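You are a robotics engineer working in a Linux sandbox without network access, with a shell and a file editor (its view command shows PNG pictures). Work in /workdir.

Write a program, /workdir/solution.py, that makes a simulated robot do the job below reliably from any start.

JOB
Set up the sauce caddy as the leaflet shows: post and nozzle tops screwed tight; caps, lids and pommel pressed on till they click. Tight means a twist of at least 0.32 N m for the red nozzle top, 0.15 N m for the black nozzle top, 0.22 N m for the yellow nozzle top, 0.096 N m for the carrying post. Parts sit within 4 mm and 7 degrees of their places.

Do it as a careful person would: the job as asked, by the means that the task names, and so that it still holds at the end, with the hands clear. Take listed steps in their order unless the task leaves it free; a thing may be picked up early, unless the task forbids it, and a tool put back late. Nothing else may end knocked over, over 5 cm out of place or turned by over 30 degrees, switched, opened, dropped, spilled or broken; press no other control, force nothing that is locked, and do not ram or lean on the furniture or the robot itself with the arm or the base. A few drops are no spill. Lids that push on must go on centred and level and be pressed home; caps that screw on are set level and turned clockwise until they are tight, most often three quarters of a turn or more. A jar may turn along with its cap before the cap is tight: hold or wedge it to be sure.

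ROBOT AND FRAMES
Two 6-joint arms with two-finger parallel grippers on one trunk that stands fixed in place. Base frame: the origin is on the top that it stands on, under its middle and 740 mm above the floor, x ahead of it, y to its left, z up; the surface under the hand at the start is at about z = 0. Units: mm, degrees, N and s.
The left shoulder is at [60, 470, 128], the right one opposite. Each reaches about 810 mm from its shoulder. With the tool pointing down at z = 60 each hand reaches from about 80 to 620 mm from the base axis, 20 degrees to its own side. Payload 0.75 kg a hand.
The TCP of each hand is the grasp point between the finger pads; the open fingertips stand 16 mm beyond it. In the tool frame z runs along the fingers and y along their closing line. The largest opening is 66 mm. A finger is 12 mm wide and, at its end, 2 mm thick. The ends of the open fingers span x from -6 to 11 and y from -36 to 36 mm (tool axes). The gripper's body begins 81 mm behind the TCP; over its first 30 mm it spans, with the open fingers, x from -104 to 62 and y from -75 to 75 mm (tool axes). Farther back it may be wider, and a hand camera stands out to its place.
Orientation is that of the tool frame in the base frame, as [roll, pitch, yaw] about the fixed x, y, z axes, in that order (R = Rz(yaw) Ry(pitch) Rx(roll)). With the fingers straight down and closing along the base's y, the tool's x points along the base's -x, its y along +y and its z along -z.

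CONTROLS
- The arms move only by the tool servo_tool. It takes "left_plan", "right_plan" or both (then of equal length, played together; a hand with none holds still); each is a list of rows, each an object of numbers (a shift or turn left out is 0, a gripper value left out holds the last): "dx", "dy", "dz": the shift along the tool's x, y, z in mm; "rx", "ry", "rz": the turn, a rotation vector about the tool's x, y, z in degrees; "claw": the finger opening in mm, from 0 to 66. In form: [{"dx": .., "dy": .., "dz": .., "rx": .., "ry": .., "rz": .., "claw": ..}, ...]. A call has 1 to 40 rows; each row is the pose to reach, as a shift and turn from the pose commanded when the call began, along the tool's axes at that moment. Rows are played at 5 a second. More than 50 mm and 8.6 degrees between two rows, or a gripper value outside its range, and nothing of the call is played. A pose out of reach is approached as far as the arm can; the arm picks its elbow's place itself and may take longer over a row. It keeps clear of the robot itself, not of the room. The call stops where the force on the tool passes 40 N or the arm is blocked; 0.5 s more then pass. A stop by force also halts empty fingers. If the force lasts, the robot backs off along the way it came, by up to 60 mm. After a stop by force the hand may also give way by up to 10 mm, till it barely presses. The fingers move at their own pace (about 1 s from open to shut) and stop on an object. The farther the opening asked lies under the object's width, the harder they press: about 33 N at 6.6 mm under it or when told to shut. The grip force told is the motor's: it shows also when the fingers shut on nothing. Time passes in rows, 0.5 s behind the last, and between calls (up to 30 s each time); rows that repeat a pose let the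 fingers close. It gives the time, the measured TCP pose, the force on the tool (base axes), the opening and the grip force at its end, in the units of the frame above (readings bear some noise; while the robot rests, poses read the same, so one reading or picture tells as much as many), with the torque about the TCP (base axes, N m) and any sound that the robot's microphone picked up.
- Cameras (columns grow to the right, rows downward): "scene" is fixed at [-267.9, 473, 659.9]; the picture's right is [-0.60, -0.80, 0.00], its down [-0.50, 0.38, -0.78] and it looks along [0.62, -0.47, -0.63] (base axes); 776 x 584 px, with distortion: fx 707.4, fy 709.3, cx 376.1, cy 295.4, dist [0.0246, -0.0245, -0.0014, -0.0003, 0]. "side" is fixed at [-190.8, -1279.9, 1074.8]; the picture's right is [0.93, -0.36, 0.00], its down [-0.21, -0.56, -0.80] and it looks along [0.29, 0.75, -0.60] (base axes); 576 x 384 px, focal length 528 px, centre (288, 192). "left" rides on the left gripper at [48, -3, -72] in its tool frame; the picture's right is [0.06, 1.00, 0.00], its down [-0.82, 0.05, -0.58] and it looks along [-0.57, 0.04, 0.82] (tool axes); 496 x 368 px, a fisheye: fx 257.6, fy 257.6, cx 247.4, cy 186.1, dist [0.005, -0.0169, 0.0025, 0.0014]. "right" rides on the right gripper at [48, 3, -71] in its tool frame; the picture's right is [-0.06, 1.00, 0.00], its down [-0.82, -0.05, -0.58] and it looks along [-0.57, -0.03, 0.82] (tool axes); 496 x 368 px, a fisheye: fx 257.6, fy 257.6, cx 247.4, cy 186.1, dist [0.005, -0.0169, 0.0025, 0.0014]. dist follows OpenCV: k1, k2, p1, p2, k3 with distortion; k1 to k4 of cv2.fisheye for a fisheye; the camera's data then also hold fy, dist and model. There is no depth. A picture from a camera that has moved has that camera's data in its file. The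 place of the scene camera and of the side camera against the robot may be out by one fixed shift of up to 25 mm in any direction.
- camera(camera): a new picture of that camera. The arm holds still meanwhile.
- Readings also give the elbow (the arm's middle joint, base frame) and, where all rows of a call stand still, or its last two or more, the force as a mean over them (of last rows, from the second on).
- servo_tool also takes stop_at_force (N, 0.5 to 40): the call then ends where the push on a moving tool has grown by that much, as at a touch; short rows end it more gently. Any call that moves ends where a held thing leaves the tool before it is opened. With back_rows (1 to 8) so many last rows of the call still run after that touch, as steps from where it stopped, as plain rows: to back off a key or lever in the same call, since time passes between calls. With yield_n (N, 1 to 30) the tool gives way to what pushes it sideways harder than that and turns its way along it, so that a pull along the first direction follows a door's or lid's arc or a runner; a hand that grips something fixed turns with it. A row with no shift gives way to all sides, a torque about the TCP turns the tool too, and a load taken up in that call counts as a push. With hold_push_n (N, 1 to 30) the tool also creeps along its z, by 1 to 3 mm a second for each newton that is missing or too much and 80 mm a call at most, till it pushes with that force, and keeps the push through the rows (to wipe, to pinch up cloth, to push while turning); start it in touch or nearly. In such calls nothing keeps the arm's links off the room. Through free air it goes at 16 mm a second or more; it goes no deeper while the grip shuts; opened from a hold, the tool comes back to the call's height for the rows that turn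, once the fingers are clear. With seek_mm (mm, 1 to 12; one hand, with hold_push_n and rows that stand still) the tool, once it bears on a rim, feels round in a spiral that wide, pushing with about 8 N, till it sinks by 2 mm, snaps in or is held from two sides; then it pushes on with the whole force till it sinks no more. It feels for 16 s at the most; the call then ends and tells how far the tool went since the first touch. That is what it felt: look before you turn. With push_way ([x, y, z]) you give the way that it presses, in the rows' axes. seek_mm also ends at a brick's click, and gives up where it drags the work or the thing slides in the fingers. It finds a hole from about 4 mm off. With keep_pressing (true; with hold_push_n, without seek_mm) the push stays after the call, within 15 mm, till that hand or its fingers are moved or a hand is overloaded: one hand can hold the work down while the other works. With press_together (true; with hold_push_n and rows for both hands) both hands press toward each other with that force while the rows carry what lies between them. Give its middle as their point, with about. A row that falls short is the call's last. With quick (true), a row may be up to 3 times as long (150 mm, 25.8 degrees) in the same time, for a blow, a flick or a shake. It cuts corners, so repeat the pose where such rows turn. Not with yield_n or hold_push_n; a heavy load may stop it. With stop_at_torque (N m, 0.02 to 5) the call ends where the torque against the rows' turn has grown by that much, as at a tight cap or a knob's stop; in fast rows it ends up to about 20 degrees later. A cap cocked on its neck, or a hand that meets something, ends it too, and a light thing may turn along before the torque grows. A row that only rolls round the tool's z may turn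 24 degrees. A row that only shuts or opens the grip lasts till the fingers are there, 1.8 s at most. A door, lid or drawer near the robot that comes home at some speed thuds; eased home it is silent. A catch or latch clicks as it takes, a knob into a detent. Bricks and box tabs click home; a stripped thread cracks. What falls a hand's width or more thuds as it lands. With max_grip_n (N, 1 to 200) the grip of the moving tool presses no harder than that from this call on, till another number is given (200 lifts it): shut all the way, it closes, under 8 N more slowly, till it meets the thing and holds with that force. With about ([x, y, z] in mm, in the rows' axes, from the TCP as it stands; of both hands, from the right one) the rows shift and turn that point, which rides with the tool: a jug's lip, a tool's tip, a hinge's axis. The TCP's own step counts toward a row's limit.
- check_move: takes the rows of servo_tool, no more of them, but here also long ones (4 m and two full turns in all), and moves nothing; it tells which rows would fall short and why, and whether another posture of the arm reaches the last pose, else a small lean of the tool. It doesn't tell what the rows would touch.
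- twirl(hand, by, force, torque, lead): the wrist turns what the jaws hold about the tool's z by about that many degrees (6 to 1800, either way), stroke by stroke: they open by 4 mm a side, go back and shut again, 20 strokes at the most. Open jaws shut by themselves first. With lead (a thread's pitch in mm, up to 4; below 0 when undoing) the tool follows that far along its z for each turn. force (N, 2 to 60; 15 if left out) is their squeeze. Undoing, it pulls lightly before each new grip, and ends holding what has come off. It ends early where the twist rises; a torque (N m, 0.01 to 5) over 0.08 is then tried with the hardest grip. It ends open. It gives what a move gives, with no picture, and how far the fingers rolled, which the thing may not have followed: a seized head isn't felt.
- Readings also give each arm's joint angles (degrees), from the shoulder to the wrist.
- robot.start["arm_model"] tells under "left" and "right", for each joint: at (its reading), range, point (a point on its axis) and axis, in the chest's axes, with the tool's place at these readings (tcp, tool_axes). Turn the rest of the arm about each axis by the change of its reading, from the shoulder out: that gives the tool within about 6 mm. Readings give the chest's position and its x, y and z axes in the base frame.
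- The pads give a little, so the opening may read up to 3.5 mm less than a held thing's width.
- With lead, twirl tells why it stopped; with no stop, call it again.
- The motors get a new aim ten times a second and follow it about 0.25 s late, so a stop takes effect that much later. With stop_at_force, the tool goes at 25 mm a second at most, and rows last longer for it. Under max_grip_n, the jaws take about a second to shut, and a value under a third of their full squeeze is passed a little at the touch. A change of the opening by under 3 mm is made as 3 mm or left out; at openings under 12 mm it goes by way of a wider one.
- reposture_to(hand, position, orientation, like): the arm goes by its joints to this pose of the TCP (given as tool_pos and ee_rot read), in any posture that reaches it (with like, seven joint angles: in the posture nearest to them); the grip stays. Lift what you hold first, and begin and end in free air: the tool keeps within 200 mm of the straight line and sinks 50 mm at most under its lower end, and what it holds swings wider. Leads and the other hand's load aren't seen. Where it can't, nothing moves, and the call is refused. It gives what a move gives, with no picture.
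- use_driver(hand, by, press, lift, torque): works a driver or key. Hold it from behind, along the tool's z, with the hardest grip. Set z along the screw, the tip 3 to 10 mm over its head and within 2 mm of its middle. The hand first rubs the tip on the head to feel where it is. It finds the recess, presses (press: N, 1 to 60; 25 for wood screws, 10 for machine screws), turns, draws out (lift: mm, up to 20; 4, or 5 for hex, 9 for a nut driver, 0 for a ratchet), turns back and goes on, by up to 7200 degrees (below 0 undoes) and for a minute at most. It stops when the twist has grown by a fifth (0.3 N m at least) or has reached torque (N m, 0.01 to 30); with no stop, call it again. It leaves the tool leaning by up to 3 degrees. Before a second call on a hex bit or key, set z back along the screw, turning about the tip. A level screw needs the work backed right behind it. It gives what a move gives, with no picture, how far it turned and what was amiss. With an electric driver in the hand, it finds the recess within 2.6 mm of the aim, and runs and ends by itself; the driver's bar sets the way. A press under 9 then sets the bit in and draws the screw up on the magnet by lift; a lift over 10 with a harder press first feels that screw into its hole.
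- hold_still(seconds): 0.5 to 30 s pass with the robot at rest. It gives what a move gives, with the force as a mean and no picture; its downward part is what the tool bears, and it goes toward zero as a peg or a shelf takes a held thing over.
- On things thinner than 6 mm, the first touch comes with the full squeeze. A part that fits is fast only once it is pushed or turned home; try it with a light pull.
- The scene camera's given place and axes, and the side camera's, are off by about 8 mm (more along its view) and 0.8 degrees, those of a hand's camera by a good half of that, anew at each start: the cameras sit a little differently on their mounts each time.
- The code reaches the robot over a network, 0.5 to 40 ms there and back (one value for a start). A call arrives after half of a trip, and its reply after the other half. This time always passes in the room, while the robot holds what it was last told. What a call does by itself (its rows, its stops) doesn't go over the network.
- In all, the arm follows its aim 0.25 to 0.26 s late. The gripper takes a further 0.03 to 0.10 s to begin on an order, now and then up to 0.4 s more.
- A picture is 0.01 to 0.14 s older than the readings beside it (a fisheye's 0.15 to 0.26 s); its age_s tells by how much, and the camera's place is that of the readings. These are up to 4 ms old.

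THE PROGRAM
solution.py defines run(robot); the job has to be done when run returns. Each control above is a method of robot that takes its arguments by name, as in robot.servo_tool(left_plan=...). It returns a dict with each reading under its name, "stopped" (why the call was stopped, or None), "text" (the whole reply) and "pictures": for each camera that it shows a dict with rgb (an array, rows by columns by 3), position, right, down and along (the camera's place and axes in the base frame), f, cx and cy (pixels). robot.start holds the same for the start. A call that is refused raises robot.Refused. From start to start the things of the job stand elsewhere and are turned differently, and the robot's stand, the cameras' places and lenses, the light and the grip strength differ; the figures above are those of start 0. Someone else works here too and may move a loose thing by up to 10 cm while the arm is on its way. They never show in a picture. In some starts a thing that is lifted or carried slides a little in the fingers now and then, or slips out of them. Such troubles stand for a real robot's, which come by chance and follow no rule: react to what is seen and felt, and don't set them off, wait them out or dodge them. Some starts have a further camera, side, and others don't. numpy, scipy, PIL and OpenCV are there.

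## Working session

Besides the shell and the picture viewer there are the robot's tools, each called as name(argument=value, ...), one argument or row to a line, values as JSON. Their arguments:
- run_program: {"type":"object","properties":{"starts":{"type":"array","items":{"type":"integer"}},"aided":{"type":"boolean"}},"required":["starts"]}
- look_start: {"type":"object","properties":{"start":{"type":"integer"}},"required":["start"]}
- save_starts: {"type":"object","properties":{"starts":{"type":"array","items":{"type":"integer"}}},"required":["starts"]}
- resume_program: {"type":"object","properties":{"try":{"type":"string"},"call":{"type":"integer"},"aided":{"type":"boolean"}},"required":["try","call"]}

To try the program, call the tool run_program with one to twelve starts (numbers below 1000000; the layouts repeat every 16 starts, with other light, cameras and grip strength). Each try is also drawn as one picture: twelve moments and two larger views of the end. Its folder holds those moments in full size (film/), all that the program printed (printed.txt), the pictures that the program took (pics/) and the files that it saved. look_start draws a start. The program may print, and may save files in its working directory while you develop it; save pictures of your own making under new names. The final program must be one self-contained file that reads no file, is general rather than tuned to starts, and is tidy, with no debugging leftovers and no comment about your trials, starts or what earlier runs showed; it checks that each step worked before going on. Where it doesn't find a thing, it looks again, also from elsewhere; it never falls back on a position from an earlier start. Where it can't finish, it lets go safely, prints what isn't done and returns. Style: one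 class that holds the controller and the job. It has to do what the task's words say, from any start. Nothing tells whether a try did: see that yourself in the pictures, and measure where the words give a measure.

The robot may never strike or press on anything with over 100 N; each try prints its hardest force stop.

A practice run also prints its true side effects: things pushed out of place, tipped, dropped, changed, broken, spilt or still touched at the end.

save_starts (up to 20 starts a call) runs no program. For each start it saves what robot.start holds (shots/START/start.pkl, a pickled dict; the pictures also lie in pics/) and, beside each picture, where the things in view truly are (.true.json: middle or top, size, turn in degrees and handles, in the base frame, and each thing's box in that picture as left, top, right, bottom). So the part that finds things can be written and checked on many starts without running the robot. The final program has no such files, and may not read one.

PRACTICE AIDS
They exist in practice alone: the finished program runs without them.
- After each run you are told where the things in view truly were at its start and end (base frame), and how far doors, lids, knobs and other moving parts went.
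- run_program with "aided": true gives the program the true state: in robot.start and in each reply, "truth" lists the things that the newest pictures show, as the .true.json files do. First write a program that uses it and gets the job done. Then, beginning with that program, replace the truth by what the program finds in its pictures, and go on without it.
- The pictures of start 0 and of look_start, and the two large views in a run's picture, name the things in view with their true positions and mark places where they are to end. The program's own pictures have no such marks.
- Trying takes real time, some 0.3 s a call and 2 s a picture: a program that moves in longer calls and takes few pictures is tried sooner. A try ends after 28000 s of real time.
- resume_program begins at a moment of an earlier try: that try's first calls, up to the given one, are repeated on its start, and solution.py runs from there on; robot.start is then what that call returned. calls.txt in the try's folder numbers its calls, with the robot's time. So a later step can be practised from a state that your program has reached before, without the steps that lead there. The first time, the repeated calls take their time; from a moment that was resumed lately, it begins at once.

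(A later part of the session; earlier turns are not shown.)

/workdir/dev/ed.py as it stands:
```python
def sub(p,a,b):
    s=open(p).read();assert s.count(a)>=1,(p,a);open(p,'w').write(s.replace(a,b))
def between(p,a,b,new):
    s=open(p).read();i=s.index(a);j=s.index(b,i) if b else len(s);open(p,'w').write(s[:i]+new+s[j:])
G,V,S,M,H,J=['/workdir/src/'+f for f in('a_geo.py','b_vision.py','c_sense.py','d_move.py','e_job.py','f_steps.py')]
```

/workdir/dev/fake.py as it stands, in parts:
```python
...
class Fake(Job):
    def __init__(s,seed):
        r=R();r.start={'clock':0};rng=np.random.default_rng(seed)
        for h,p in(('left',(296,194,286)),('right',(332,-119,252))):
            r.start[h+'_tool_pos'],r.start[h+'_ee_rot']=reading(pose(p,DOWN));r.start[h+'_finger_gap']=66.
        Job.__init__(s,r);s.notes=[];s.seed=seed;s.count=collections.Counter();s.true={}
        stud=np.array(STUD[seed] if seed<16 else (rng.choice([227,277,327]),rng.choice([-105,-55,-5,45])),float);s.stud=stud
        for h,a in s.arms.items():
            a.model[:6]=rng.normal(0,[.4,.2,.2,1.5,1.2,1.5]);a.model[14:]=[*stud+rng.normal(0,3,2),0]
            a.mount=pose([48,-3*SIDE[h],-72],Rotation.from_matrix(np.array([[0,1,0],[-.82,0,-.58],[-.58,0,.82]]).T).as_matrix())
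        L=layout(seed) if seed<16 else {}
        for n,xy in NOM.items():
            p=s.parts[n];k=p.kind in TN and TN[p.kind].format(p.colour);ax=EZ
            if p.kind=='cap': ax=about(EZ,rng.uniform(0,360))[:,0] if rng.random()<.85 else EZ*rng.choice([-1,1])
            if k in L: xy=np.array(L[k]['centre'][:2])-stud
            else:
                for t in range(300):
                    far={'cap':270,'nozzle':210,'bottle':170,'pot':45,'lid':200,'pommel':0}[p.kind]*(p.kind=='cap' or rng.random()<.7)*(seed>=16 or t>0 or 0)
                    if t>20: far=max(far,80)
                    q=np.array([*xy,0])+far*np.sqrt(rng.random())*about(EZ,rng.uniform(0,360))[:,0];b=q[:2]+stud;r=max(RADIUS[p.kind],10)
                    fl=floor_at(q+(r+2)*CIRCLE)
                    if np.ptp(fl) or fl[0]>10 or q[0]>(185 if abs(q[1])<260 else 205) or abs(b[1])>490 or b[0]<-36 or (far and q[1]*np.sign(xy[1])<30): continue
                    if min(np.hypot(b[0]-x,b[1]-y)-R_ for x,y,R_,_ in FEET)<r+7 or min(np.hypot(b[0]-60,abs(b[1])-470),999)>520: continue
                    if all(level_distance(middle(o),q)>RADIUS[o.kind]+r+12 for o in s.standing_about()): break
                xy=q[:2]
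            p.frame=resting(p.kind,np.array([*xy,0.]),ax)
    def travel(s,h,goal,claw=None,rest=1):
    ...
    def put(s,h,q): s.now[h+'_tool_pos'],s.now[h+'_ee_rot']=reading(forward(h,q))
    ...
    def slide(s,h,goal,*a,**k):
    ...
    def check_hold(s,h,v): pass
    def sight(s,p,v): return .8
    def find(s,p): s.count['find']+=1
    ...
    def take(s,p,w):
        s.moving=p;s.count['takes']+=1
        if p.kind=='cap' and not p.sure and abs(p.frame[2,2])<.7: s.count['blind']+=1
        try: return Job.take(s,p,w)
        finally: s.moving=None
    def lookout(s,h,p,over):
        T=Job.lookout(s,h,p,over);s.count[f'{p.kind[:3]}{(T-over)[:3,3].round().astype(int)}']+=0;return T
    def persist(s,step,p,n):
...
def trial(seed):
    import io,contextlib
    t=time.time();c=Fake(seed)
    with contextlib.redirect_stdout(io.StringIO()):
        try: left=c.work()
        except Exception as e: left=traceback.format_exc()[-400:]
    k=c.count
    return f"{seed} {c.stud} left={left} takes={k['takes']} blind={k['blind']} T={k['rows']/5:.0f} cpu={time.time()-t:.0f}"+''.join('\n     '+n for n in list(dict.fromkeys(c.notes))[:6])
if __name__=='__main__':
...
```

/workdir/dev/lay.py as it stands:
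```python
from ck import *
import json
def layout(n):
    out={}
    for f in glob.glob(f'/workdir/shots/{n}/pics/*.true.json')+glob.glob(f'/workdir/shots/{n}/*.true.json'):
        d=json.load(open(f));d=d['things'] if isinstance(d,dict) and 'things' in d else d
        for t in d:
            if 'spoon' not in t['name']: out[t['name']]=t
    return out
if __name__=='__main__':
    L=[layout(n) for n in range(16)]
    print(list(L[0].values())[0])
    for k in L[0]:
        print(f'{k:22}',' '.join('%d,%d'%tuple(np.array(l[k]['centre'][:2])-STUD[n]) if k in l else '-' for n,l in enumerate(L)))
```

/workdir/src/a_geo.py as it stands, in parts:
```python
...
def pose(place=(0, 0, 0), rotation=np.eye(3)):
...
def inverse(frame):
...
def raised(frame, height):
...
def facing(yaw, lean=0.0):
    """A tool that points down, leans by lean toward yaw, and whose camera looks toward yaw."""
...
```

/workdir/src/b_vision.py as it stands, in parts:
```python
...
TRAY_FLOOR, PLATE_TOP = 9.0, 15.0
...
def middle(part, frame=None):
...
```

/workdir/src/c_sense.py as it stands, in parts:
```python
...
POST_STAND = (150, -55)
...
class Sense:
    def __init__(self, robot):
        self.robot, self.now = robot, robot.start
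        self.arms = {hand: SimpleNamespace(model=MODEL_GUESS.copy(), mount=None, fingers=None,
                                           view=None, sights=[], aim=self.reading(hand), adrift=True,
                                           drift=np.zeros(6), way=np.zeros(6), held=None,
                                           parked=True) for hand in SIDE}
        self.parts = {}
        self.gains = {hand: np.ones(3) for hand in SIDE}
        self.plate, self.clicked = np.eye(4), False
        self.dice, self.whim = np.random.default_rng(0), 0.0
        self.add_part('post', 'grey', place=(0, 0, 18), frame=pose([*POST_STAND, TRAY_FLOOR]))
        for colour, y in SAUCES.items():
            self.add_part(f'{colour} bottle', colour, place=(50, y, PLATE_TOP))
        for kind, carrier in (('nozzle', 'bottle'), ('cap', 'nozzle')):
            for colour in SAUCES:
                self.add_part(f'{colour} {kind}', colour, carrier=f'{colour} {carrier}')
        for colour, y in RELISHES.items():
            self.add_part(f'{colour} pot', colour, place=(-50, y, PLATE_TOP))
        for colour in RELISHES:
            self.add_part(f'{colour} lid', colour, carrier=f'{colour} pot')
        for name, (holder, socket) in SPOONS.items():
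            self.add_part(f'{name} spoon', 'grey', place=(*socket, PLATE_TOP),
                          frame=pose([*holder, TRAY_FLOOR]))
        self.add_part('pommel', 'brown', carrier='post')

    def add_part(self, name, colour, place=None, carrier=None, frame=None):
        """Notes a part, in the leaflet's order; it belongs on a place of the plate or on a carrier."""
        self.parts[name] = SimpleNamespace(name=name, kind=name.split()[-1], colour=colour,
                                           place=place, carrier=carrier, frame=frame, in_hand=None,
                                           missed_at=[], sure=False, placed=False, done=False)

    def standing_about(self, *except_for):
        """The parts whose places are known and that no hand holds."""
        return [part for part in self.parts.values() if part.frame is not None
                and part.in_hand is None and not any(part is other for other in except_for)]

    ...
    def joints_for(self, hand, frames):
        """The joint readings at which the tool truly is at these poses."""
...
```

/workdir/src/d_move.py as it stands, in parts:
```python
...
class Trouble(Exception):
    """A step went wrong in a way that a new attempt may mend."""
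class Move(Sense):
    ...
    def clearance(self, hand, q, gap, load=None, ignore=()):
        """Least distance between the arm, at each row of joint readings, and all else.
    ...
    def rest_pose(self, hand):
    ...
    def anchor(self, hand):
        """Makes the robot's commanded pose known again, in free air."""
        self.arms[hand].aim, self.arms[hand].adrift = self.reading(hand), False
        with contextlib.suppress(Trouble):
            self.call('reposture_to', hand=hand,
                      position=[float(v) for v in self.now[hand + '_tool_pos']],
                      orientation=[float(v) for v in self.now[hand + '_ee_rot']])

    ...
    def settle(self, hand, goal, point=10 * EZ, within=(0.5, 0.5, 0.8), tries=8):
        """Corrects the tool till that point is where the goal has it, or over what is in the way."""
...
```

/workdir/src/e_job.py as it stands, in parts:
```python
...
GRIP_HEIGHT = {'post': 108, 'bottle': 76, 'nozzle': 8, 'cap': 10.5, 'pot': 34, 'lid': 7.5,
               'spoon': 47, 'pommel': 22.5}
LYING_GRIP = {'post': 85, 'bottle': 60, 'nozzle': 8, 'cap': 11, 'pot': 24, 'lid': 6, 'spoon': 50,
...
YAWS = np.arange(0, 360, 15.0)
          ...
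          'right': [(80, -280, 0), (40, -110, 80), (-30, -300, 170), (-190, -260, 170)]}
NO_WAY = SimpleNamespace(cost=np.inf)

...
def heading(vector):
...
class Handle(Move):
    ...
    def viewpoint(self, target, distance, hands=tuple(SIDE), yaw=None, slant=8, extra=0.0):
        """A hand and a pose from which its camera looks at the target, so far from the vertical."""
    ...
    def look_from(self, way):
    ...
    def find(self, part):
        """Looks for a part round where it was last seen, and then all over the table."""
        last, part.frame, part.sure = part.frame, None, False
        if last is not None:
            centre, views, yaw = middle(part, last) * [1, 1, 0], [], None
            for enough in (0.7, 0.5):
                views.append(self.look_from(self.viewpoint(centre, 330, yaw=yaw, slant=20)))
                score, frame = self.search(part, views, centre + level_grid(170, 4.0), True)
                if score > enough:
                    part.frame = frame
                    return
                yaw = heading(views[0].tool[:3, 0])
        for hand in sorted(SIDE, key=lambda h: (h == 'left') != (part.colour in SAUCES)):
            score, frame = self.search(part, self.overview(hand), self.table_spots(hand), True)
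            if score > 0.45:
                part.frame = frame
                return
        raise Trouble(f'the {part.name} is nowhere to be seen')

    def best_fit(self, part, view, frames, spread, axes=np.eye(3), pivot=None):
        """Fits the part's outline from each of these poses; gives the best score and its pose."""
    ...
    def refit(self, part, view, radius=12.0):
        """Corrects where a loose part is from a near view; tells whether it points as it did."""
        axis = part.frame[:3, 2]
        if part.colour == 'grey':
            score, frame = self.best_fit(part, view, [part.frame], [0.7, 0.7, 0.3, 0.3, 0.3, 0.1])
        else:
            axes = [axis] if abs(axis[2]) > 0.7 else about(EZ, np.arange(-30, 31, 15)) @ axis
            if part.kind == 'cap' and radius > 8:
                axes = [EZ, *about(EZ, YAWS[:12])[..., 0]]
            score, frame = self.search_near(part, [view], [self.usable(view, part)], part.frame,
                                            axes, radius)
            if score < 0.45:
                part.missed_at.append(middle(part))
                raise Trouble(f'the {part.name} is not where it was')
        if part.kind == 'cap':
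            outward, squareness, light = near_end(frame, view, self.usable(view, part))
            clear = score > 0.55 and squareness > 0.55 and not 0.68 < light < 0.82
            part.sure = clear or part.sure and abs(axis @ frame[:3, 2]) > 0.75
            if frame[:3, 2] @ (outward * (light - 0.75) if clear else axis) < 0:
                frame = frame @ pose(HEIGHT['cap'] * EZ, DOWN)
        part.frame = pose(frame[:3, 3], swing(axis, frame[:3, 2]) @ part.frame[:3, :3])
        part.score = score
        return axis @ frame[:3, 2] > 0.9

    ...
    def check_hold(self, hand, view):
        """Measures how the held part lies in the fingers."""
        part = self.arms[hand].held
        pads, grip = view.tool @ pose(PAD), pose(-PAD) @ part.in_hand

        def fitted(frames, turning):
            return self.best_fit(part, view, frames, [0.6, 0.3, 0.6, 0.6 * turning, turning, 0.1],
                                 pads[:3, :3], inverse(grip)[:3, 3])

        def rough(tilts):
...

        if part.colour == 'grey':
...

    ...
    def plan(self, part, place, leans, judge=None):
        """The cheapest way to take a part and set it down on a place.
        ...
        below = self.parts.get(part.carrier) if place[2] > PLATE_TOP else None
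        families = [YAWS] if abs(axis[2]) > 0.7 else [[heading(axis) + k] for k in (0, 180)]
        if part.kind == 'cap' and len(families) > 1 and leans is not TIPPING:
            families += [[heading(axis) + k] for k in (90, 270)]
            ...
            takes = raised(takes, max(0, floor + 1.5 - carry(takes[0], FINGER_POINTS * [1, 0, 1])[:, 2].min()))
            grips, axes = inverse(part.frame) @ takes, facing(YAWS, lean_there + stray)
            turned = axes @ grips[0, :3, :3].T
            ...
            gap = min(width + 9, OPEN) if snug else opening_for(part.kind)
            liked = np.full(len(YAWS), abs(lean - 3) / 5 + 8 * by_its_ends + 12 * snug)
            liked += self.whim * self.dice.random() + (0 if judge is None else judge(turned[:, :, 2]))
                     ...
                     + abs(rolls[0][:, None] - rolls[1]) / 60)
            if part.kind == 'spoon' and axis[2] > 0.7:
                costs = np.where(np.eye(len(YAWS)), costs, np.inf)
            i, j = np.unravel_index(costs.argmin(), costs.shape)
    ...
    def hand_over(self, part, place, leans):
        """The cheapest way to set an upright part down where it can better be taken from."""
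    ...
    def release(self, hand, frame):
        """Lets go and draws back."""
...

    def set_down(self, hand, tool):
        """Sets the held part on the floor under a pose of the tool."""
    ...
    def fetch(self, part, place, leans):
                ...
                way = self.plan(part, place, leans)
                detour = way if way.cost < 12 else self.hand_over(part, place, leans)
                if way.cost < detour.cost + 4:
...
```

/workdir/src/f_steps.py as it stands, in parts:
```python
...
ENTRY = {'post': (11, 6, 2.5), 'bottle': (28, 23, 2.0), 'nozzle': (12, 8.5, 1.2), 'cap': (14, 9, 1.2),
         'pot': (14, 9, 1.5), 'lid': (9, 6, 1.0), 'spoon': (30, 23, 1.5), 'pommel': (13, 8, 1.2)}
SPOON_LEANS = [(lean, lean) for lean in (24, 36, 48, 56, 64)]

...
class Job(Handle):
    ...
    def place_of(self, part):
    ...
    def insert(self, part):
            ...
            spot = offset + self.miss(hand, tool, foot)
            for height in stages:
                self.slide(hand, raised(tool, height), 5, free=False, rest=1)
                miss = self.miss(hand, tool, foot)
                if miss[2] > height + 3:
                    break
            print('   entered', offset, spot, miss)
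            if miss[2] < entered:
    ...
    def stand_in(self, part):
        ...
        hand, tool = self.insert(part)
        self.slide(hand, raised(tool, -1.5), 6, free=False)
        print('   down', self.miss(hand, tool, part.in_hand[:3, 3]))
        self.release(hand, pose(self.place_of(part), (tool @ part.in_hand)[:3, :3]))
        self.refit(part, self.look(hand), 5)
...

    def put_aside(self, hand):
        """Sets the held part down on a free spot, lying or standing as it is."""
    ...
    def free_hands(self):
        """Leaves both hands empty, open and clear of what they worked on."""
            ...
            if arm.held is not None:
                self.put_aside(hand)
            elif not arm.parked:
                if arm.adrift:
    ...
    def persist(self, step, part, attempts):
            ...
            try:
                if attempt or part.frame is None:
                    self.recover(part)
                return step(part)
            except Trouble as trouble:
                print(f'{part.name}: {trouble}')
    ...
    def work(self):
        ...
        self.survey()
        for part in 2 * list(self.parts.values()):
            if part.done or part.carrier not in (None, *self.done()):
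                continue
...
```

```bash
cd /workdir; for s in 0 3 7 9 12 14 15; do echo -n "$s: "; grep -E "refit (first|second|third) spoon|refit post" runs/037_start$s/out.txt | sed -E 's/ *refit ([a-z]+)( spoon)? -> (True|False) ([0-9.]+) <\[ *([-0-9.]+) +([-0-9.]+) +([-0-9.]+) *\].*\[([0-9]+)\]$/\1 \4 (\5,\6)#\8/' | tr '\n' ';' | cut -c1-700; echo; done
```

```text
0: post 0.44 (150.8,-53.8)#142;post 0.58 (150.9,-55.3)#144;first 0.56 (150.2,14.8)#1144;first 0.46 (149.7,13.9)#1146;first 0.54 (-54.3,-118.4)#1157;second 0.63 (150.8,65.1)#1159;second 0.52 (150.4,64.1)#1161;second 0.52 (-0.1,-118.5)#1179;third 0.68 (150.8,115.)#1181;third 0.65 (150.4,113.8)#1186;third 0.53 (55.4,-118.4)#1203;

3: post 0.63 (149.7,-54.1)#210;post 0.49 (151.,-55.6)#212;first 0.47 (149.6,15.4)#901;first 0.50 (149.8,14.8)#903;first 0.60 (-52.7,-115.7)#916;second 0.49 (149.7,64.9)#918;second 0.51 (150.6,65.2)#920;second 0.53 (1.6,-115.4)#946;third 0.57 (150.2,115.2)#948;third 0.60 (150.2,114.4)#952;third 0.34 (57.1,-114.9)#977;

7: post 0.69 (150.4,-54.6)#55;post 0.41 (150.7,-55.)#57;first 0.49 (150.7,15.2)#624;first 0.53 (150.1,14.2)#627;first 0.60 (-53.4,-117.2)#638;second 0.53 (150.6,65.3)#640;second 0.44 (149.7,65.3)#644;second 0.54 (1.6,-117.3)#657;third 0.63 (150.4,114.6)#659;third 0.38 (149.1,113.8)#664;third 0.40 (56.4,-116.)#695;

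9: post 0.44 (149.8,-54.3)#106;post 0.39 (149.3,-53.5)#109;first 0.48 (150.,14.7)#752;first 0.51 (149.8,13.9)#754;first 0.37 (-57.5,-117.3)#768;second 0.30 (150.2,64.8)#770;second 0.23 (149.7,64.5)#773;second 0.53 (-2.8,-118.6)#785;third 0.47 (149.6,114.8)#788;third 0.38 (148.9,114.6)#791;third 0.38 (-155.,3.9)#799;third 0.59 (-154.6,4.2)#802;third 0.59 (-155.3,3.8)#805;third 0.09 (-169.7,-85.2)#878;

12: post 0.76 (150.6,-54.9)#103;post 0.67 (151.6,-53.1)#106;first 0.48 (150.,15.1)#787;first 0.55 (149.9,13.6)#789;first 0.25 (-55.5,-118.1)#804;second 0.60 (150.,65.2)#807;second 0.40 (149.3,65.4)#809;second 0.13 (-177.8,4.6)#820;second 0.01 (-177.6,4.7)#823;second 0.04 (-177.8,4.6)#826;third 0.49 (148.9,114.4)#940;third 0.36 (148.5,114.1)#943;third 0.00 (-181.4,4.9)#954;third 0.21 (-180.9,5.)#957;third 0.20 (-180.9,5.1)#961;

14: post 0.63 (150.2,-55.2)#72;post 0.55 (151.6,-54.4)#74;first 0.50 (150.1,15.1)#868;first 0.49 (150.,14.7)#870;first 0.34 (-55.7,-116.8)#882;second 0.60 (149.8,64.5)#884;second 0.54 (150.1,64.3)#887;second 0.49 (0.1,-117.4)#907;third 0.55 (150.1,115.3)#910;third 0.35 (149.9,115.1)#914;third 0.00 (-163.6,75.3)#924;third 0.00 (-163.6,75.3)#927;third 0.03 (-163.9,75.2)#929;

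15: post 0.68 (149.9,-54.7)#162;post 0.58 (150.,-54.9)#165;first 0.48 (149.7,14.9)#804;first 0.54 (150.2,14.7)#809;first 0.50 (-56.1,-118.4)#821;second 0.34 (150.7,65.7)#823;second 0.54 (150.2,64.7)#828;second 0.53 (-0.4,-118.9)#839;third 0.62 (150.3,115.3)#841;third 0.59 (150.4,114.9)#845;third 0.53 (54.5,-120.)#857;
```

```bash
cd /workdir/dev; cat > e3.py <<'E'
from ed import *
# spoons
sub(S,"""        self.add_part('post', 'grey', place=(0, 0, 18), frame=pose([*POST_STAND, TRAY_FLOOR]))""","""        self.add_part('post', 'grey', place=(0, 0, 18), holder=POST_STAND)""")
sub(S,"""            self.add_part(f'{name} spoon', 'grey', place=(*socket, PLATE_TOP),
                          frame=pose([*holder, TRAY_FLOOR]))""","""            self.add_part(f'{name} spoon', 'grey', place=(*socket, PLATE_TOP), holder=holder)""")
between(S,"    def add_part(","    def standing_about",'''    def add_part(self, name, colour, place=None, carrier=None, holder=None):
        """Notes a part, in the leaflet's order; it belongs on a place of the plate or on a carrier.

        Post and spoons come in holders that are part of the tray.
        """
        stand = holder and pose([*holder, TRAY_FLOOR])
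        self.parts[name] = SimpleNamespace(name=name, kind=name.split()[-1], colour=colour, place=place,
                                           carrier=carrier, stand=stand, frame=stand, in_hand=None,
                                           missed_at=[], sure=False, placed=False, done=False)

''')
sub(H,"""        last, part.frame, part.sure = part.frame, None, False
        if last is not None:
""","""        if part.stand is not None:
            view = self.look_from(self.viewpoint(middle(part, part.stand), 200, slant=50))
            if self.best_fit(part, view, [part.stand], IN_HOLDER)[0] > 0.25:
                part.frame = part.stand
                return
        last, part.frame, part.sure = part.frame, None, False
        if last is not None:
""")
sub(H,"self.best_fit(part, view, [part.frame], [0.7, 0.7, 0.3, 0.3, 0.3, 0.1])","self.best_fit(part, view, [part.frame], IN_HOLDER)")
sub(H,"NO_WAY = SimpleNamespace","IN_HOLDER = [0.7, 0.7, 0.3, 0.3, 0.3, 0.1]  # how far a part may shift and turn there\nNO_WAY = SimpleNamespace")
sub(H,"""        if part.colour == 'grey':
            score, frame = fitted([pads""","""        if part.kind == 'spoon':
            return
        if part.kind == 'post':
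            score, frame = fitted([pads""")
sub(H,'''        """Measures how the held part lies in the fingers."""''','''        """Measures how the held part lies in the fingers; a spoon shows too faintly for that."""''')
sub(H,"""                costs = np.where(np.eye(len(YAWS)), costs, np.inf)""","""                costs = np.where(np.eye(len(YAWS)), costs + abs(YAWS % 180 - 90) / 5, np.inf)""")
sub(H,"detour = way if way.cost < 12 else self.hand_over(part, place, leans)","direct = way.cost < 12 or part.stand is not None\n                detour = way if direct else self.hand_over(part, place, leans)")
sub(H,"""    def set_down(self, hand, tool):""",'''    def lower(self, hand, tool, heights, step=5):
        """Lowers the held part from height to height over a pose of the tool, till it is held up.

        Gives how far its foot then is from where that pose would have it.
        """
        for height in heights:
            self.slide(hand, raised(tool, height), step, free=False, rest=1)
            miss = self.miss(hand, tool, self.arms[hand].held.in_hand[:3, 3])
            if miss[2] > height + 3:
                break
        return miss

    def set_down(self, hand, tool):''')
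sub(J,"""            for height in stages:
                self.slide(hand, raised(tool, height), 5, free=False, rest=1)
                miss = self.miss(hand, tool, foot)
                if miss[2] > height + 3:
                    break
""","""            miss = self.lower(hand, tool, stages)
""")
between(J,"        self.slide(hand, raised(tool, -1.5), 6, free=False)\n","        self.release(hand, pose(self.place_of(part), (tool","""        miss = self.lower(hand, tool, [10, 4, -1.5] if part.kind == 'spoon' else [-1.5], 6)
        print('   down', miss)
        if miss[2] > ENTRY[part.kind][1] * 0.7:
            raise Trouble(f'the {part.name} does not go down')
""")
sub(J,'''    def put_aside(self, hand):''','''    def put_back(self, hand):
        """Sets the held post or spoon in its holder again."""
        part = self.arms[hand].held
        tool = part.frame @ inverse(part.in_hand)
        self.slide(hand, raised(self.tool(hand), 35))
        self.travel(hand, raised(tool, 45))
        for _ in range(5):
            self.settle(hand, raised(tool, 33), part.in_hand[:3, 3], within=(0.7, 0.7, 3))
            if self.lower(hand, tool, range(25, -1, -5))[2] < 9:
                break
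        self.release(hand, part.stand)

    def put_aside(self, hand):''')
sub(J,"""                self.put_aside(hand)
            elif""","""                (self.put_aside if arm.held.stand is None else self.put_back)(hand)
            elif""")
sub(J,"""                if attempt or part.frame is None:""","""                if attempt or part.frame is None or any(arm.held for arm in self.arms.values()):""")
sub(J,"""            except Trouble as trouble:""","""            except (Trouble, ValueError) as trouble:""")
sub(J,"with contextlib.suppress(Trouble):\n            self.free_hands()","with contextlib.suppress(Trouble, ValueError):\n            self.free_hands()")
between(J,"        for part in 2 * list(self.parts.values()):","            if part.done or",'''        *rest, pommel = self.parts.values()
        for part in 2 * rest + [pommel]:
''')
E
python e3.py; python names.py; export OMP_NUM_THREADS=1 OPENBLAS_NUM_THREADS=1; sed -i 's/    def sight(s,p,v): return .8/    def sight(s,p,v): return .8\n    def bears(s,h): return False/' fake.py; python - <<'E'
import re
s=open('/workdir/dev/fake.py').read()
s=s.replace("            a.mount=pose(","            a.view=SimpleNamespace(rgb=np.zeros((368,496,3),np.uint8),focus=np.array([257.6,257.6]),centre=np.array([247.4,186.1]),lens=np.array([0.0014,0.0025,-0.0169,0.005,1]))\n            a.mount=pose(")
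s=s.replace("s.count[f'{p.kind[:3]}{(T-over)[:3,3].round().astype(int)}']+=0;return T","s.looks.append(f'{p.kind[:3]}{(T-over)[:3,3].round().astype(int)}');return T")
s=s.replace("s.notes=[];s.seed","s.looks=[];s.sp=[];s.notes=[];s.seed")
s=s.replace("        s.moving=p;s.count['takes']+=1\n","        s.moving=p;s.count['takes']+=1\n        if p.stand is not None: s.sp.append(f'{w.hand[0]}{w.cost:.0f}/{heading(-(p.frame@w.grip)[:3,0]):.0f}')\n")
s=s.replace("cpu={time.time()-t:.0f}\"+","cpu={time.time()-t:.0f} {c.sp}\"+(' '.join(c.looks) if len(sys.argv)>2 else '')+")
open('/workdir/dev/fake.py','w').write(s)
E
python fake.py "[6,12,9,14]" v
```

```text
missing attrs set() | unused methods set() | unused globals {'Job'}
6 [327. -55.] left=
       ~~~~~~~~~^^^^^^^^^^^
  File "/workdir/dev/fake.py", line 89, in take
    try: return Job.take(s,p,w)
                ~~~~~~~~^^^^^^^
  File "/workdir/src/e_job.py", line 361, in take
    self.grip(hand, part)
    ~~~~~~~~~^^^^^^^^^^^^
  File "/workdir/src/e_job.py", line 341, in grip
    if self.now['stopped'] or not -4.5 < gap - width < 2.5:
       ~~~~~~~~^^^^^^^^^^^
KeyError: 'stopped'
 takes=1 blind=0 T=49 cpu=4 []
12 [327.  -5.] left=
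       ~~~~~~~~~^^^^^^^^^^^
  File "/workdir/dev/fake.py", line 89, in take
    try: return Job.take(s,p,w)
                ~~~~~~~~^^^^^^^
  File "/workdir/src/e_job.py", line 361, in take
    self.grip(hand, part)
    ~~~~~~~~~^^^^^^^^^^^^
  File "/workdir/src/e_job.py", line 341, in grip
    if self.now['stopped'] or not -4.5 < gap - width < 2.5:
       ~~~~~~~~^^^^^^^^^^^
KeyError: 'stopped'
 takes=1 blind=0 T=45 cpu=2 []
9 [277.  -5.] left=
       ~~~~~~~~~^^^^^^^^^^^
  File "/workdir/dev/fake.py", line 89, in take
    try: return Job.take(s,p,w)
                ~~~~~~~~^^^^^^^
  File "/workdir/src/e_job.py", line 361, in take
    self.grip(hand, part)
    ~~~~~~~~~^^^^^^^^^^^^
  File "/workdir/src/e_job.py", line 341, in grip
    if self.now['stopped'] or not -4.5 < gap - width < 2.5:
       ~~~~~~~~^^^^^^^^^^^
KeyError: 'stopped'
 takes=1 blind=0 T=49 cpu=5 []
14 [277.  -5.] left=
       ~~~~~~~~~^^^^^^^^^^^
  File "/workdir/dev/fake.py", line 89, in take
    try: return Job.take(s,p,w)
                ~~~~~~~~^^^^^^^
  File "/workdir/src/e_job.py", line 361, in take
    self.grip(hand, part)
    ~~~~~~~~~^^^^^^^^^^^^
  File "/workdir/src/e_job.py", line 341, in grip
    if self.now['stopped'] or not -4.5 < gap - width < 2.5:
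       ~~~~~~~~^^^^^^^^^^^
KeyError: 'stopped'
 takes=1 blind=0 T=48 cpu=2 []
```

```bash
cd /workdir/dev; sed -i "s/r.start={'clock':0}/r.start={'clock':0,'stopped':None}/" fake.py; export OMP_NUM_THREADS=1 OPENBLAS_NUM_THREADS=1; python fake.py "[6,12,9,14]" v
```

```text
6 [327. -55.] left=[] takes=28 blind=0 T=689 cpu=31 ['r4/45', 'r13/105', 'r19/90', 'r64/105']noz[50  0  0] noz[-50  50   0] noz[ 0 50  0] cap[  0 -25   0] cap[ 25 -25   0] cap[ 0 25  0] lid[-25 -75   0] lid[-25 -75  20] lid[-75   0  45]
12 [327.  -5.] left=['third spoon'] takes=27 blind=0 T=641 cpu=30 ['r7/45', 'r17/60', 'r26/90']noz[ 50 -50  20] noz[-25  75   0] noz[50 25  0] cap[ 0  0 20] cap[ 0  0 20] cap[25  0  0] lid[-75  25   0] lid[-25 -75  20] lid[-75   0  45]
     TROUBLE mount third spoon there is no way to take the third spoon [150. 115.  60.]
9 [277.  -5.] left=[] takes=25 blind=0 T=637 cpu=30 ['r4/45', 'r13/105', 'r19/90', 'r63/105']noz[ 25 -25  20] noz[25 25 20] noz[50  0  0] cap[  0 -25   0] cap[ 0 25 20] cap[  0 -25   0] lid[ 75 -75 110] lid[  0 -75  75] lid[-75   0  45]
14 [277.  -5.] left=[] takes=26 blind=0 T=673 cpu=33 ['r4/45', 'r13/105', 'r19/90', 'r61/105']noz[ 0 75 20] noz[ 0 50  0] noz[50 25  0] cap[ 0  0 20] cap[ 0  0 20] cap[-25   0   0] lid[-75  25   0] lid[-25 -75  20] lid[-75   0  45]
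```

```bash
cd /workdir/dev; cat > t43.py <<'E'
from fake import *
import e_job
for seed in (12,6,7,11,5,0):
    c=Fake(seed)
    for h in SIDE: c.put(h,c.joints_for(h,c.rest_pose(h)))
    for p in c.parts.values():
        if p.kind not in('spoon','pommel'): p.frame=pose(c.place_of(p));p.placed=p.done=True
    for H in (47,51,54,58):
        e_job.GRIP_HEIGHT['spoon']=H;out=[]
        S=[c.parts[n+' spoon'] for n in('first','second','third')]
        for p in S: p.frame=p.stand
        for p in S:
            w=c.plan(p,c.place_of(p),SPOON_LEANS)
            if np.isfinite(w.cost):
                T=p.frame@w.grip;out.append(f'{w.hand[0]}{w.cost:.0f} yaw{heading(T[:3,2]):.0f} lean{np.degrees(np.arccos(-T[2,2])):.0f} gap{w.gap:.0f} '+str([round(float(c.clearance(w.hand,c.joints_for(w.hand,t)[None],g,ignore=[p])[0])) for t,g in((T,w.gap),(w.goal@w.grip,30))])+str(c.joints_for(w.hand,w.goal@w.grip).round()[[2,3,4]]))
            else: out.append('inf')
            p.frame=pose(c.place_of(p))
        print(seed,c.stud,H,out)
E
python t43.py; ls ../runs/037_start3 ../runs/037_start3/film | head -50
```

```text
12 [327.  -5.] 47 ['r19 yaw60 lean24 gap30 [9, 11][121.  -0.  34.]', 'r27 yaw90 lean36 gap30 [8, 8][117.  46.  40.]', 'inf']
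12 [327.  -5.] 51 ['r14 yaw60 lean24 gap30 [12, 14][121.  -0.  35.]', 'r25 yaw90 lean36 gap30 [10, 8][117.  46.  40.]', 'r70 yaw90 lean48 gap17 [2, 14][113.  66.  46.]']
12 [327.  -5.] 54 ['r14 yaw60 lean24 gap30 [14, 17][120.  -0.  35.]', 'r25 yaw90 lean36 gap30 [10, 8][117.  45.  41.]', 'r71 yaw90 lean48 gap17 [2, 15][113.  66.  46.]']
12 [327.  -5.] 58 ['r14 yaw60 lean24 gap30 [15, 21][120.  -0.  36.]', 'r24 yaw90 lean36 gap30 [12, 9][116.  44.  41.]', 'inf']
6 [327. -55.] 47 ['r16 yaw105 lean24 gap30 [18, 11][122.  31.  48.]', 'r21 yaw90 lean36 gap30 [8, 8][124.  51.  41.]', 'r66 yaw105 lean48 gap30 [2, 10][109.  60.  61.]']
6 [327. -55.] 51 ['r12 yaw105 lean24 gap30 [21, 14][122.  30.  49.]', 'r16 yaw90 lean36 gap30 [10, 8][124.  50.  42.]', 'r42 yaw90 lean36 gap30 [3, 8][113.  48.  47.]']
6 [327. -55.] 54 ['r13 yaw105 lean24 gap30 [22, 17][122.  30.  50.]', 'r16 yaw90 lean36 gap30 [10, 8][123.  50.  42.]', 'r34 yaw90 lean36 gap30 [5, 8][113.  47.  47.]']
6 [327. -55.] 58 ['r11 yaw90 lean24 gap30 [9, 21][125.  27.  43.]', 'r13 yaw90 lean36 gap30 [12, 9][123.  49.  43.]', 'r33 yaw90 lean36 gap30 [5, 9][113.  47.  48.]']
7 [227.  -5.] 47 ['r14 yaw105 lean24 gap30 [18, 11][126.  25.  39.]', 'r16 yaw105 lean24 gap30 [18, 9][120.  27.  43.]', 'r24 yaw105 lean36 gap30 [12, 10][119.  47.  45.]']
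7 [227.  -5.] 51 ['r11 yaw105 lean24 gap30 [21, 14][126.  25.  40.]', 'r14 yaw105 lean36 gap30 [14, 14][127.  49.  40.]', 'r19 yaw105 lean36 gap30 [14, 14][118.  46.  45.]']
7 [227.  -5.] 54 ['r11 yaw105 lean24 gap30 [22, 17][126.  24.  40.]', 'r14 yaw105 lean36 gap30 [15, 16][126.  48.  40.]', 'r20 yaw105 lean36 gap30 [15, 16][118.  46.  46.]']
7 [227.  -5.] 58 ['r11 yaw90 lean24 gap30 [9, 21][128.  15.  35.]', 'r12 yaw90 lean24 gap30 [18, 8][123.  20.  38.]', 'r20 yaw105 lean36 gap30 [17, 17][118.  46.  46.]']
11 [277.  45.] 47 ['r19 yaw60 lean24 gap30 [9, 11][116.  -7.  33.]', 'r30 yaw90 lean36 gap30 [8, 8][117.  45.  30.]', 'inf']
11 [277.  45.] 51 ['r14 yaw60 lean24 gap30 [12, 14][116.  -7.  33.]', 'r28 yaw90 lean36 gap30 [10, 8][117.  44.  31.]', 'inf']
11 [277.  45.] 54 ['r15 yaw60 lean24 gap30 [14, 17][116.  -7.  34.]', 'r28 yaw90 lean36 gap30 [10, 8][116.  43.  31.]', 'inf']
11 [277.  45.] 58 ['r15 yaw60 lean24 gap30 [15, 21][115.  -7.  35.]', 'r28 yaw90 lean36 gap30 [12, 9][116.  43.  32.]', 'inf']
5 [ 327. -105.] 47 ['r15 yaw105 lean24 gap30 [18, 11][129.  32.  51.]', 'r16 yaw105 lean24 gap30 [18, 9][120.  31.  55.]', 'r22 yaw105 lean36 gap30 [12, 10][111.  44.  61.]']
5 [ 327. -105.] 51 ['r11 yaw105 lean24 gap30 [21, 14][129.  32.  52.]', 'r14 yaw105 lean36 gap30 [14, 14][123.  46.  57.]', 'r17 yaw105 lean36 gap30 [14, 14][111.  44.  62.]']
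5 [ 327. -105.] 54 ['r11 yaw105 lean24 gap30 [22, 17][129.  31.  52.]', 'r14 yaw105 lean36 gap30 [15, 16][122.  46.  58.]', 'r17 yaw105 lean36 gap30 [15, 16][111.  44.  62.]']
5 [ 327. -105.] 58 ['r11 yaw90 lean24 gap30 [9, 21][132.  30.  46.]', 'r13 yaw90 lean24 gap30 [18, 8][123.  30.  49.]', 'r17 yaw90 lean24 gap30 [9, 8][112.  29.  53.]']
0 [277. -55.] 47 ['r15 yaw105 lean24 gap30 [18, 11][131.  29.  46.]', 'r15 yaw105 lean24 gap30 [18, 9][123.  29.  50.]', 'r20 yaw105 lean36 gap30 [12, 10][118.  46.  55.]']
0 [277. -55.] 51 ['r11 yaw105 lean24 gap30 [21, 14][130.  29.  47.]', 'r14 yaw105 lean24 gap30 [22, 9][122.  29.  51.]', 'r16 yaw105 lean36 gap30 [14, 14][117.  45.  56.]']
0 [277. -55.] 54 ['r11 yaw105 lean24 gap30 [22, 17][130.  28.  48.]', 'r14 yaw105 lean24 gap30 [24, 9][122.  29.  52.]', 'r16 yaw105 lean36 gap30 [15, 16][117.  45.  56.]']
0 [277. -55.] 58 ['r11 yaw90 lean24 gap30 [9, 21][133.  23.  41.]', 'r12 yaw105 lean24 gap30 [24, 10][122.  28.  52.]', 'r16 yaw105 lean36 gap30 [17, 17][117.  45.  56.]']
../runs/037_start3:
calls.txt
ck_black_bottle.pkl
ck_black_cap.pkl
ck_black_nozzle.pkl
ck_blue_lid.pkl
ck_blue_pot.pkl
ck_end.pkl
ck_first_spoon.pkl
ck_green_lid.pkl
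ck_green_pot.pkl
ck_orange_lid.pkl
ck_orange_pot.pkl
ck_pommel.pkl
ck_post.pkl
ck_red_bottle.pkl
ck_red_cap.pkl
ck_red_nozzle.pkl
ck_second_spoon.pkl
ck_survey.pkl
ck_third_spoon.pkl
ck_trouble101.pkl
ck_trouble152.pkl
ck_trouble62.pkl
ck_trouble809.pkl
ck_yellow_bottle.pkl
ck_yellow_cap.pkl
ck_yellow_nozzle.pkl
film
film.png
log.pkl
out.txt
pics
printed.txt
solution.py

../runs/037_start3/film:
00_0s.png
01_41s.png
02_95s.png
03_141s.png
04_207s.png
05_292s.png
06_468s.png
07_652s.png
08_812s.png
09_952s.png
10_1170s.png
11_1362s.png
```

```bash
cd /workdir/dev; cat > e4.py <<'E'
from ed import *
sub(H,"""        families = [YAWS] if abs(axis[2]) > 0.7 else [[heading(axis) + k] for k in (0, 180)]
""","""        keeps_its_turn = part.kind == 'spoon' and axis[2] > 0.7
        turns = SPOON_YAWS if keeps_its_turn else YAWS
        families = [turns] if abs(axis[2]) > 0.7 else [[heading(axis) + k] for k in (0, 180)]
""")
sub(H,"grips, axes = inverse(part.frame) @ takes, facing(YAWS, lean_there + stray)","grips, axes = inverse(part.frame) @ takes, facing(turns, lean_there + stray)")
sub(H,"liked = np.full(len(YAWS), abs(lean - 3)","liked = np.full(len(turns), abs(lean - 3)")
sub(H,"""            if part.kind == 'spoon' and axis[2] > 0.7:
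                costs = np.where(np.eye(len(YAWS)), costs + abs(YAWS % 180 - 90) / 5, np.inf)""","""            if keeps_its_turn:
                costs = np.where(np.eye(len(turns)), costs + abs(turns - 90) / 4, np.inf)""")
sub(H,"LEANS = [(lean","SPOON_YAWS = np.arange(60, 121, 3.0)  # the fingers close across the flat of the bowl\nLEANS = [(lean")
sub(J,"for lean in (24, 36, 48, 56, 64)]","for lean in range(24, 73, 6)]")
E
python e4.py; sed -i 's/for H in (47,51,54,58)/for H in (48,52,56)/' t43.py; python t43.py
```

```text
12 [327.  -5.] 48 ['r16 yaw96 lean30 gap30 [11, 11][120.  35.  41.]', 'r20 yaw96 lean48 gap30 [12, 11][120.  69.  46.]', 'r40 yaw93 lean60 gap30 [6, 11][115.  83.  55.]']
12 [327.  -5.] 52 ['r13 yaw96 lean36 gap30 [12, 14][123.  47.  40.]', 'r17 yaw96 lean48 gap30 [12, 14][120.  68.  47.]', 'r36 yaw93 lean60 gap30 [6, 14][115.  83.  55.]']
12 [327.  -5.] 56 ['r12 yaw93 lean30 gap30 [10, 18][120.  33.  40.]', 'r16 yaw93 lean42 gap30 [11, 13][119.  57.  43.]', 'r32 yaw93 lean66 gap30 [7, 18][117.  89.  60.]']
6 [327. -55.] 48 ['r11 yaw96 lean24 gap30 [11, 12][124.  29.  44.]', 'r15 yaw93 lean36 gap30 [12, 10][123.  50.  44.]', 'r22 yaw96 lean48 gap30 [9, 11][115.  65.  54.]']
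6 [327. -55.] 52 ['r10 yaw96 lean24 gap30 [12, 15][124.  29.  45.]', 'r13 yaw96 lean36 gap30 [16, 11][121.  49.  47.]', 'r17 yaw96 lean48 gap30 [10, 14][115.  64.  54.]']
6 [327. -55.] 56 ['r9 yaw93 lean24 gap30 [12, 19][124.  28.  44.]', 'r13 yaw93 lean36 gap30 [13, 10][122.  49.  45.]', 'r17 yaw96 lean48 gap30 [12, 17][114.  64.  54.]']
7 [227.  -5.] 48 ['r11 yaw96 lean24 gap30 [11, 12][128.  20.  35.]', 'r14 yaw99 lean30 gap30 [18, 10][126.  36.  37.]', 'r16 yaw96 lean36 gap30 [11, 11][122.  48.  38.]']
7 [227.  -5.] 52 ['r9 yaw96 lean24 gap30 [12, 15][128.  20.  36.]', 'r12 yaw96 lean36 gap30 [16, 11][130.  48.  33.]', 'r13 yaw96 lean36 gap30 [12, 11][122.  47.  39.]']
7 [227.  -5.] 56 ['r9 yaw93 lean24 gap30 [12, 19][128.  18.  36.]', 'r12 yaw96 lean36 gap30 [16, 11][129.  48.  33.]', 'r13 yaw96 lean36 gap30 [13, 11][122.  47.  39.]']
11 [277.  45.] 48 ['r15 yaw96 lean30 gap30 [11, 11][118.  32.  33.]', 'r20 yaw96 lean48 gap30 [12, 11][122.  75.  35.]', 'r41 yaw93 lean60 gap30 [6, 11][119.  93.  45.]']
11 [277.  45.] 52 ['r12 yaw96 lean36 gap30 [12, 14][122.  46.  30.]', 'r16 yaw96 lean48 gap30 [12, 14][121.  74.  35.]', 'r37 yaw93 lean60 gap30 [6, 14][119.  92.  45.]']
11 [277.  45.] 56 ['r11 yaw93 lean30 gap30 [10, 18][118.  29.  33.]', 'r16 yaw93 lean42 gap30 [11, 13][119.  59.  32.]', 'r32 yaw93 lean66 gap30 [7, 18][120. 100.  50.]']
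5 [ 327. -105.] 48 ['r12 yaw96 lean24 gap30 [11, 12][132.  32.  47.]', 'r14 yaw99 lean30 gap30 [18, 10][124.  40.  52.]', 'r16 yaw96 lean36 gap30 [11, 11][116.  47.  55.]']
5 [ 327. -105.] 52 ['r10 yaw96 lean24 gap30 [12, 15][131.  31.  48.]', 'r13 yaw96 lean36 gap30 [16, 11][127.  49.  51.]', 'r13 yaw96 lean36 gap30 [12, 11][115.  47.  55.]']
5 [ 327. -105.] 56 ['r9 yaw93 lean24 gap30 [12, 19][132.  30.  47.]', 'r13 yaw96 lean36 gap30 [16, 11][126.  48.  52.]', 'r13 yaw96 lean36 gap30 [13, 11][115.  46.  56.]']
0 [277. -55.] 48 ['r11 yaw96 lean24 gap30 [11, 12][133.  27.  42.]', 'r14 yaw99 lean30 gap30 [18, 10][127.  39.  46.]', 'r15 yaw96 lean36 gap30 [11, 11][122.  48.  48.]']
0 [277. -55.] 52 ['r9 yaw96 lean24 gap30 [12, 15][132.  26.  43.]', 'r13 yaw96 lean36 gap30 [16, 11][131.  50.  44.]', 'r13 yaw96 lean36 gap30 [12, 11][121.  47.  49.]']
0 [277. -55.] 56 ['r9 yaw93 lean24 gap30 [12, 19][132.  25.  42.]', 'r12 yaw96 lean36 gap30 [16, 11][131.  49.  45.]', 'r13 yaw96 lean36 gap30 [13, 11][121.  47.  49.]']
```

```bash
cd /workdir/dev; sed -i "s/'spoon': 47,/'spoon': 54,/" ../src/e_job.py; export OMP_NUM_THREADS=1 OPENBLAS_NUM_THREADS=1; timeout 570 python fake.py "range(24)"
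```

```text
0 [277. -55.] left=[] takes=27 blind=0 T=685 cpu=25 ['r3/-45', 'r7/96', 'r10/96', 'r11/96']
1 [277. -55.] left=[] takes=34 blind=0 T=750 cpu=31 ['r3/-45', 'r7/96', 'r10/96', 'r11/96']
2 [277. -55.] left=[] takes=27 blind=0 T=710 cpu=27 ['r3/-45', 'r7/96', 'r10/96', 'r11/96']
3 [277. -55.] left=[] takes=30 blind=0 T=706 cpu=26 ['r3/-45', 'r7/96', 'r10/96', 'r11/96']
4 [277. -55.] left=[] takes=25 blind=0 T=642 cpu=24 ['r3/-45', 'r7/96', 'r10/96', 'r11/96']
5 [ 327. -105.] left=[] takes=28 blind=0 T=705 cpu=24 ['r3/-60', 'r7/96', 'r10/96', 'r11/96']
6 [327. -55.] left=[] takes=28 blind=0 T=688 cpu=33 ['r4/45', 'r7/93', 'r11/96', 'r15/96']
7 [227.  -5.] left=[] takes=22 blind=0 T=596 cpu=34 ['r3/-45', 'r7/96', 'r10/96', 'r12/96']
8 [ 327. -105.] left=[] takes=26 blind=1 T=684 cpu=25 ['r3/-60', 'r7/96', 'r10/96', 'r11/96']
9 [277.  -5.] left=[] takes=25 blind=0 T=638 cpu=30 ['r4/45', 'r7/93', 'r11/96', 'r15/96']
10 [277. -55.] left=[] takes=27 blind=0 T=689 cpu=25 ['r3/-45', 'r7/96', 'r10/96', 'r11/96']
11 [277.  45.] left=[] takes=22 blind=0 T=567 cpu=21 ['r7/45', 'r9/93', 'r14/96', 'r35/93']
12 [327.  -5.] left=[] takes=28 blind=0 T=659 cpu=28 ['r7/45', 'r9/93', 'r15/96', 'r34/93']
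13 [291. -69.] left=[] takes=26 blind=0 T=655 cpu=20 ['r3/-45', 'r7/96', 'r10/96', 'r11/96']
14 [277.  -5.] left=[] takes=26 blind=0 T=673 cpu=32 ['r4/45', 'r7/93', 'r11/96', 'r15/96']
15 [227.  -5.] left=[] takes=26 blind=1 T=712 cpu=34 ['r2/105', 'r7/96', 'r10/96', 'r12/96']
16 [277.  -5.] left=[] takes=28 blind=0 T=671 cpu=31 ['r4/45', 'r7/93', 'r11/96', 'r15/96']
17 [327.  45.] left=['third spoon'] takes=26 blind=0 T=639 cpu=22 ['r7/45', 'r13/93', 'r33/93']
     TROUBLE mount third spoon there is no way to take the third spoon [150. 115.  60.]
18 [327. -55.] left=[] takes=28 blind=0 T=690 cpu=34 ['r3/45', 'r7/93', 'r11/96', 'r15/96']
19 [277. -55.] left=[] takes=29 blind=0 T=713 cpu=29 ['r3/-45', 'r7/96', 'r10/96', 'r11/96']
20 [327. -55.] left=[] takes=27 blind=0 T=675 cpu=25 ['r4/45', 'r10/93', 'r11/96', 'r14/96']
21 [227.  45.] left=[] takes=25 blind=1 T=668 cpu=35 ['r4/60', 'r7/93', 'r12/96', 'r18/96']
22 [327. -55.] left=[] takes=28 blind=0 T=696 cpu=28 ['r4/45', 'r10/93', 'r11/96', 'r14/96']
23 [227.  -5.] left=[] takes=24 blind=0 T=623 cpu=29 ['r3/-45', 'r7/96', 'r10/96', 'r12/96']
```

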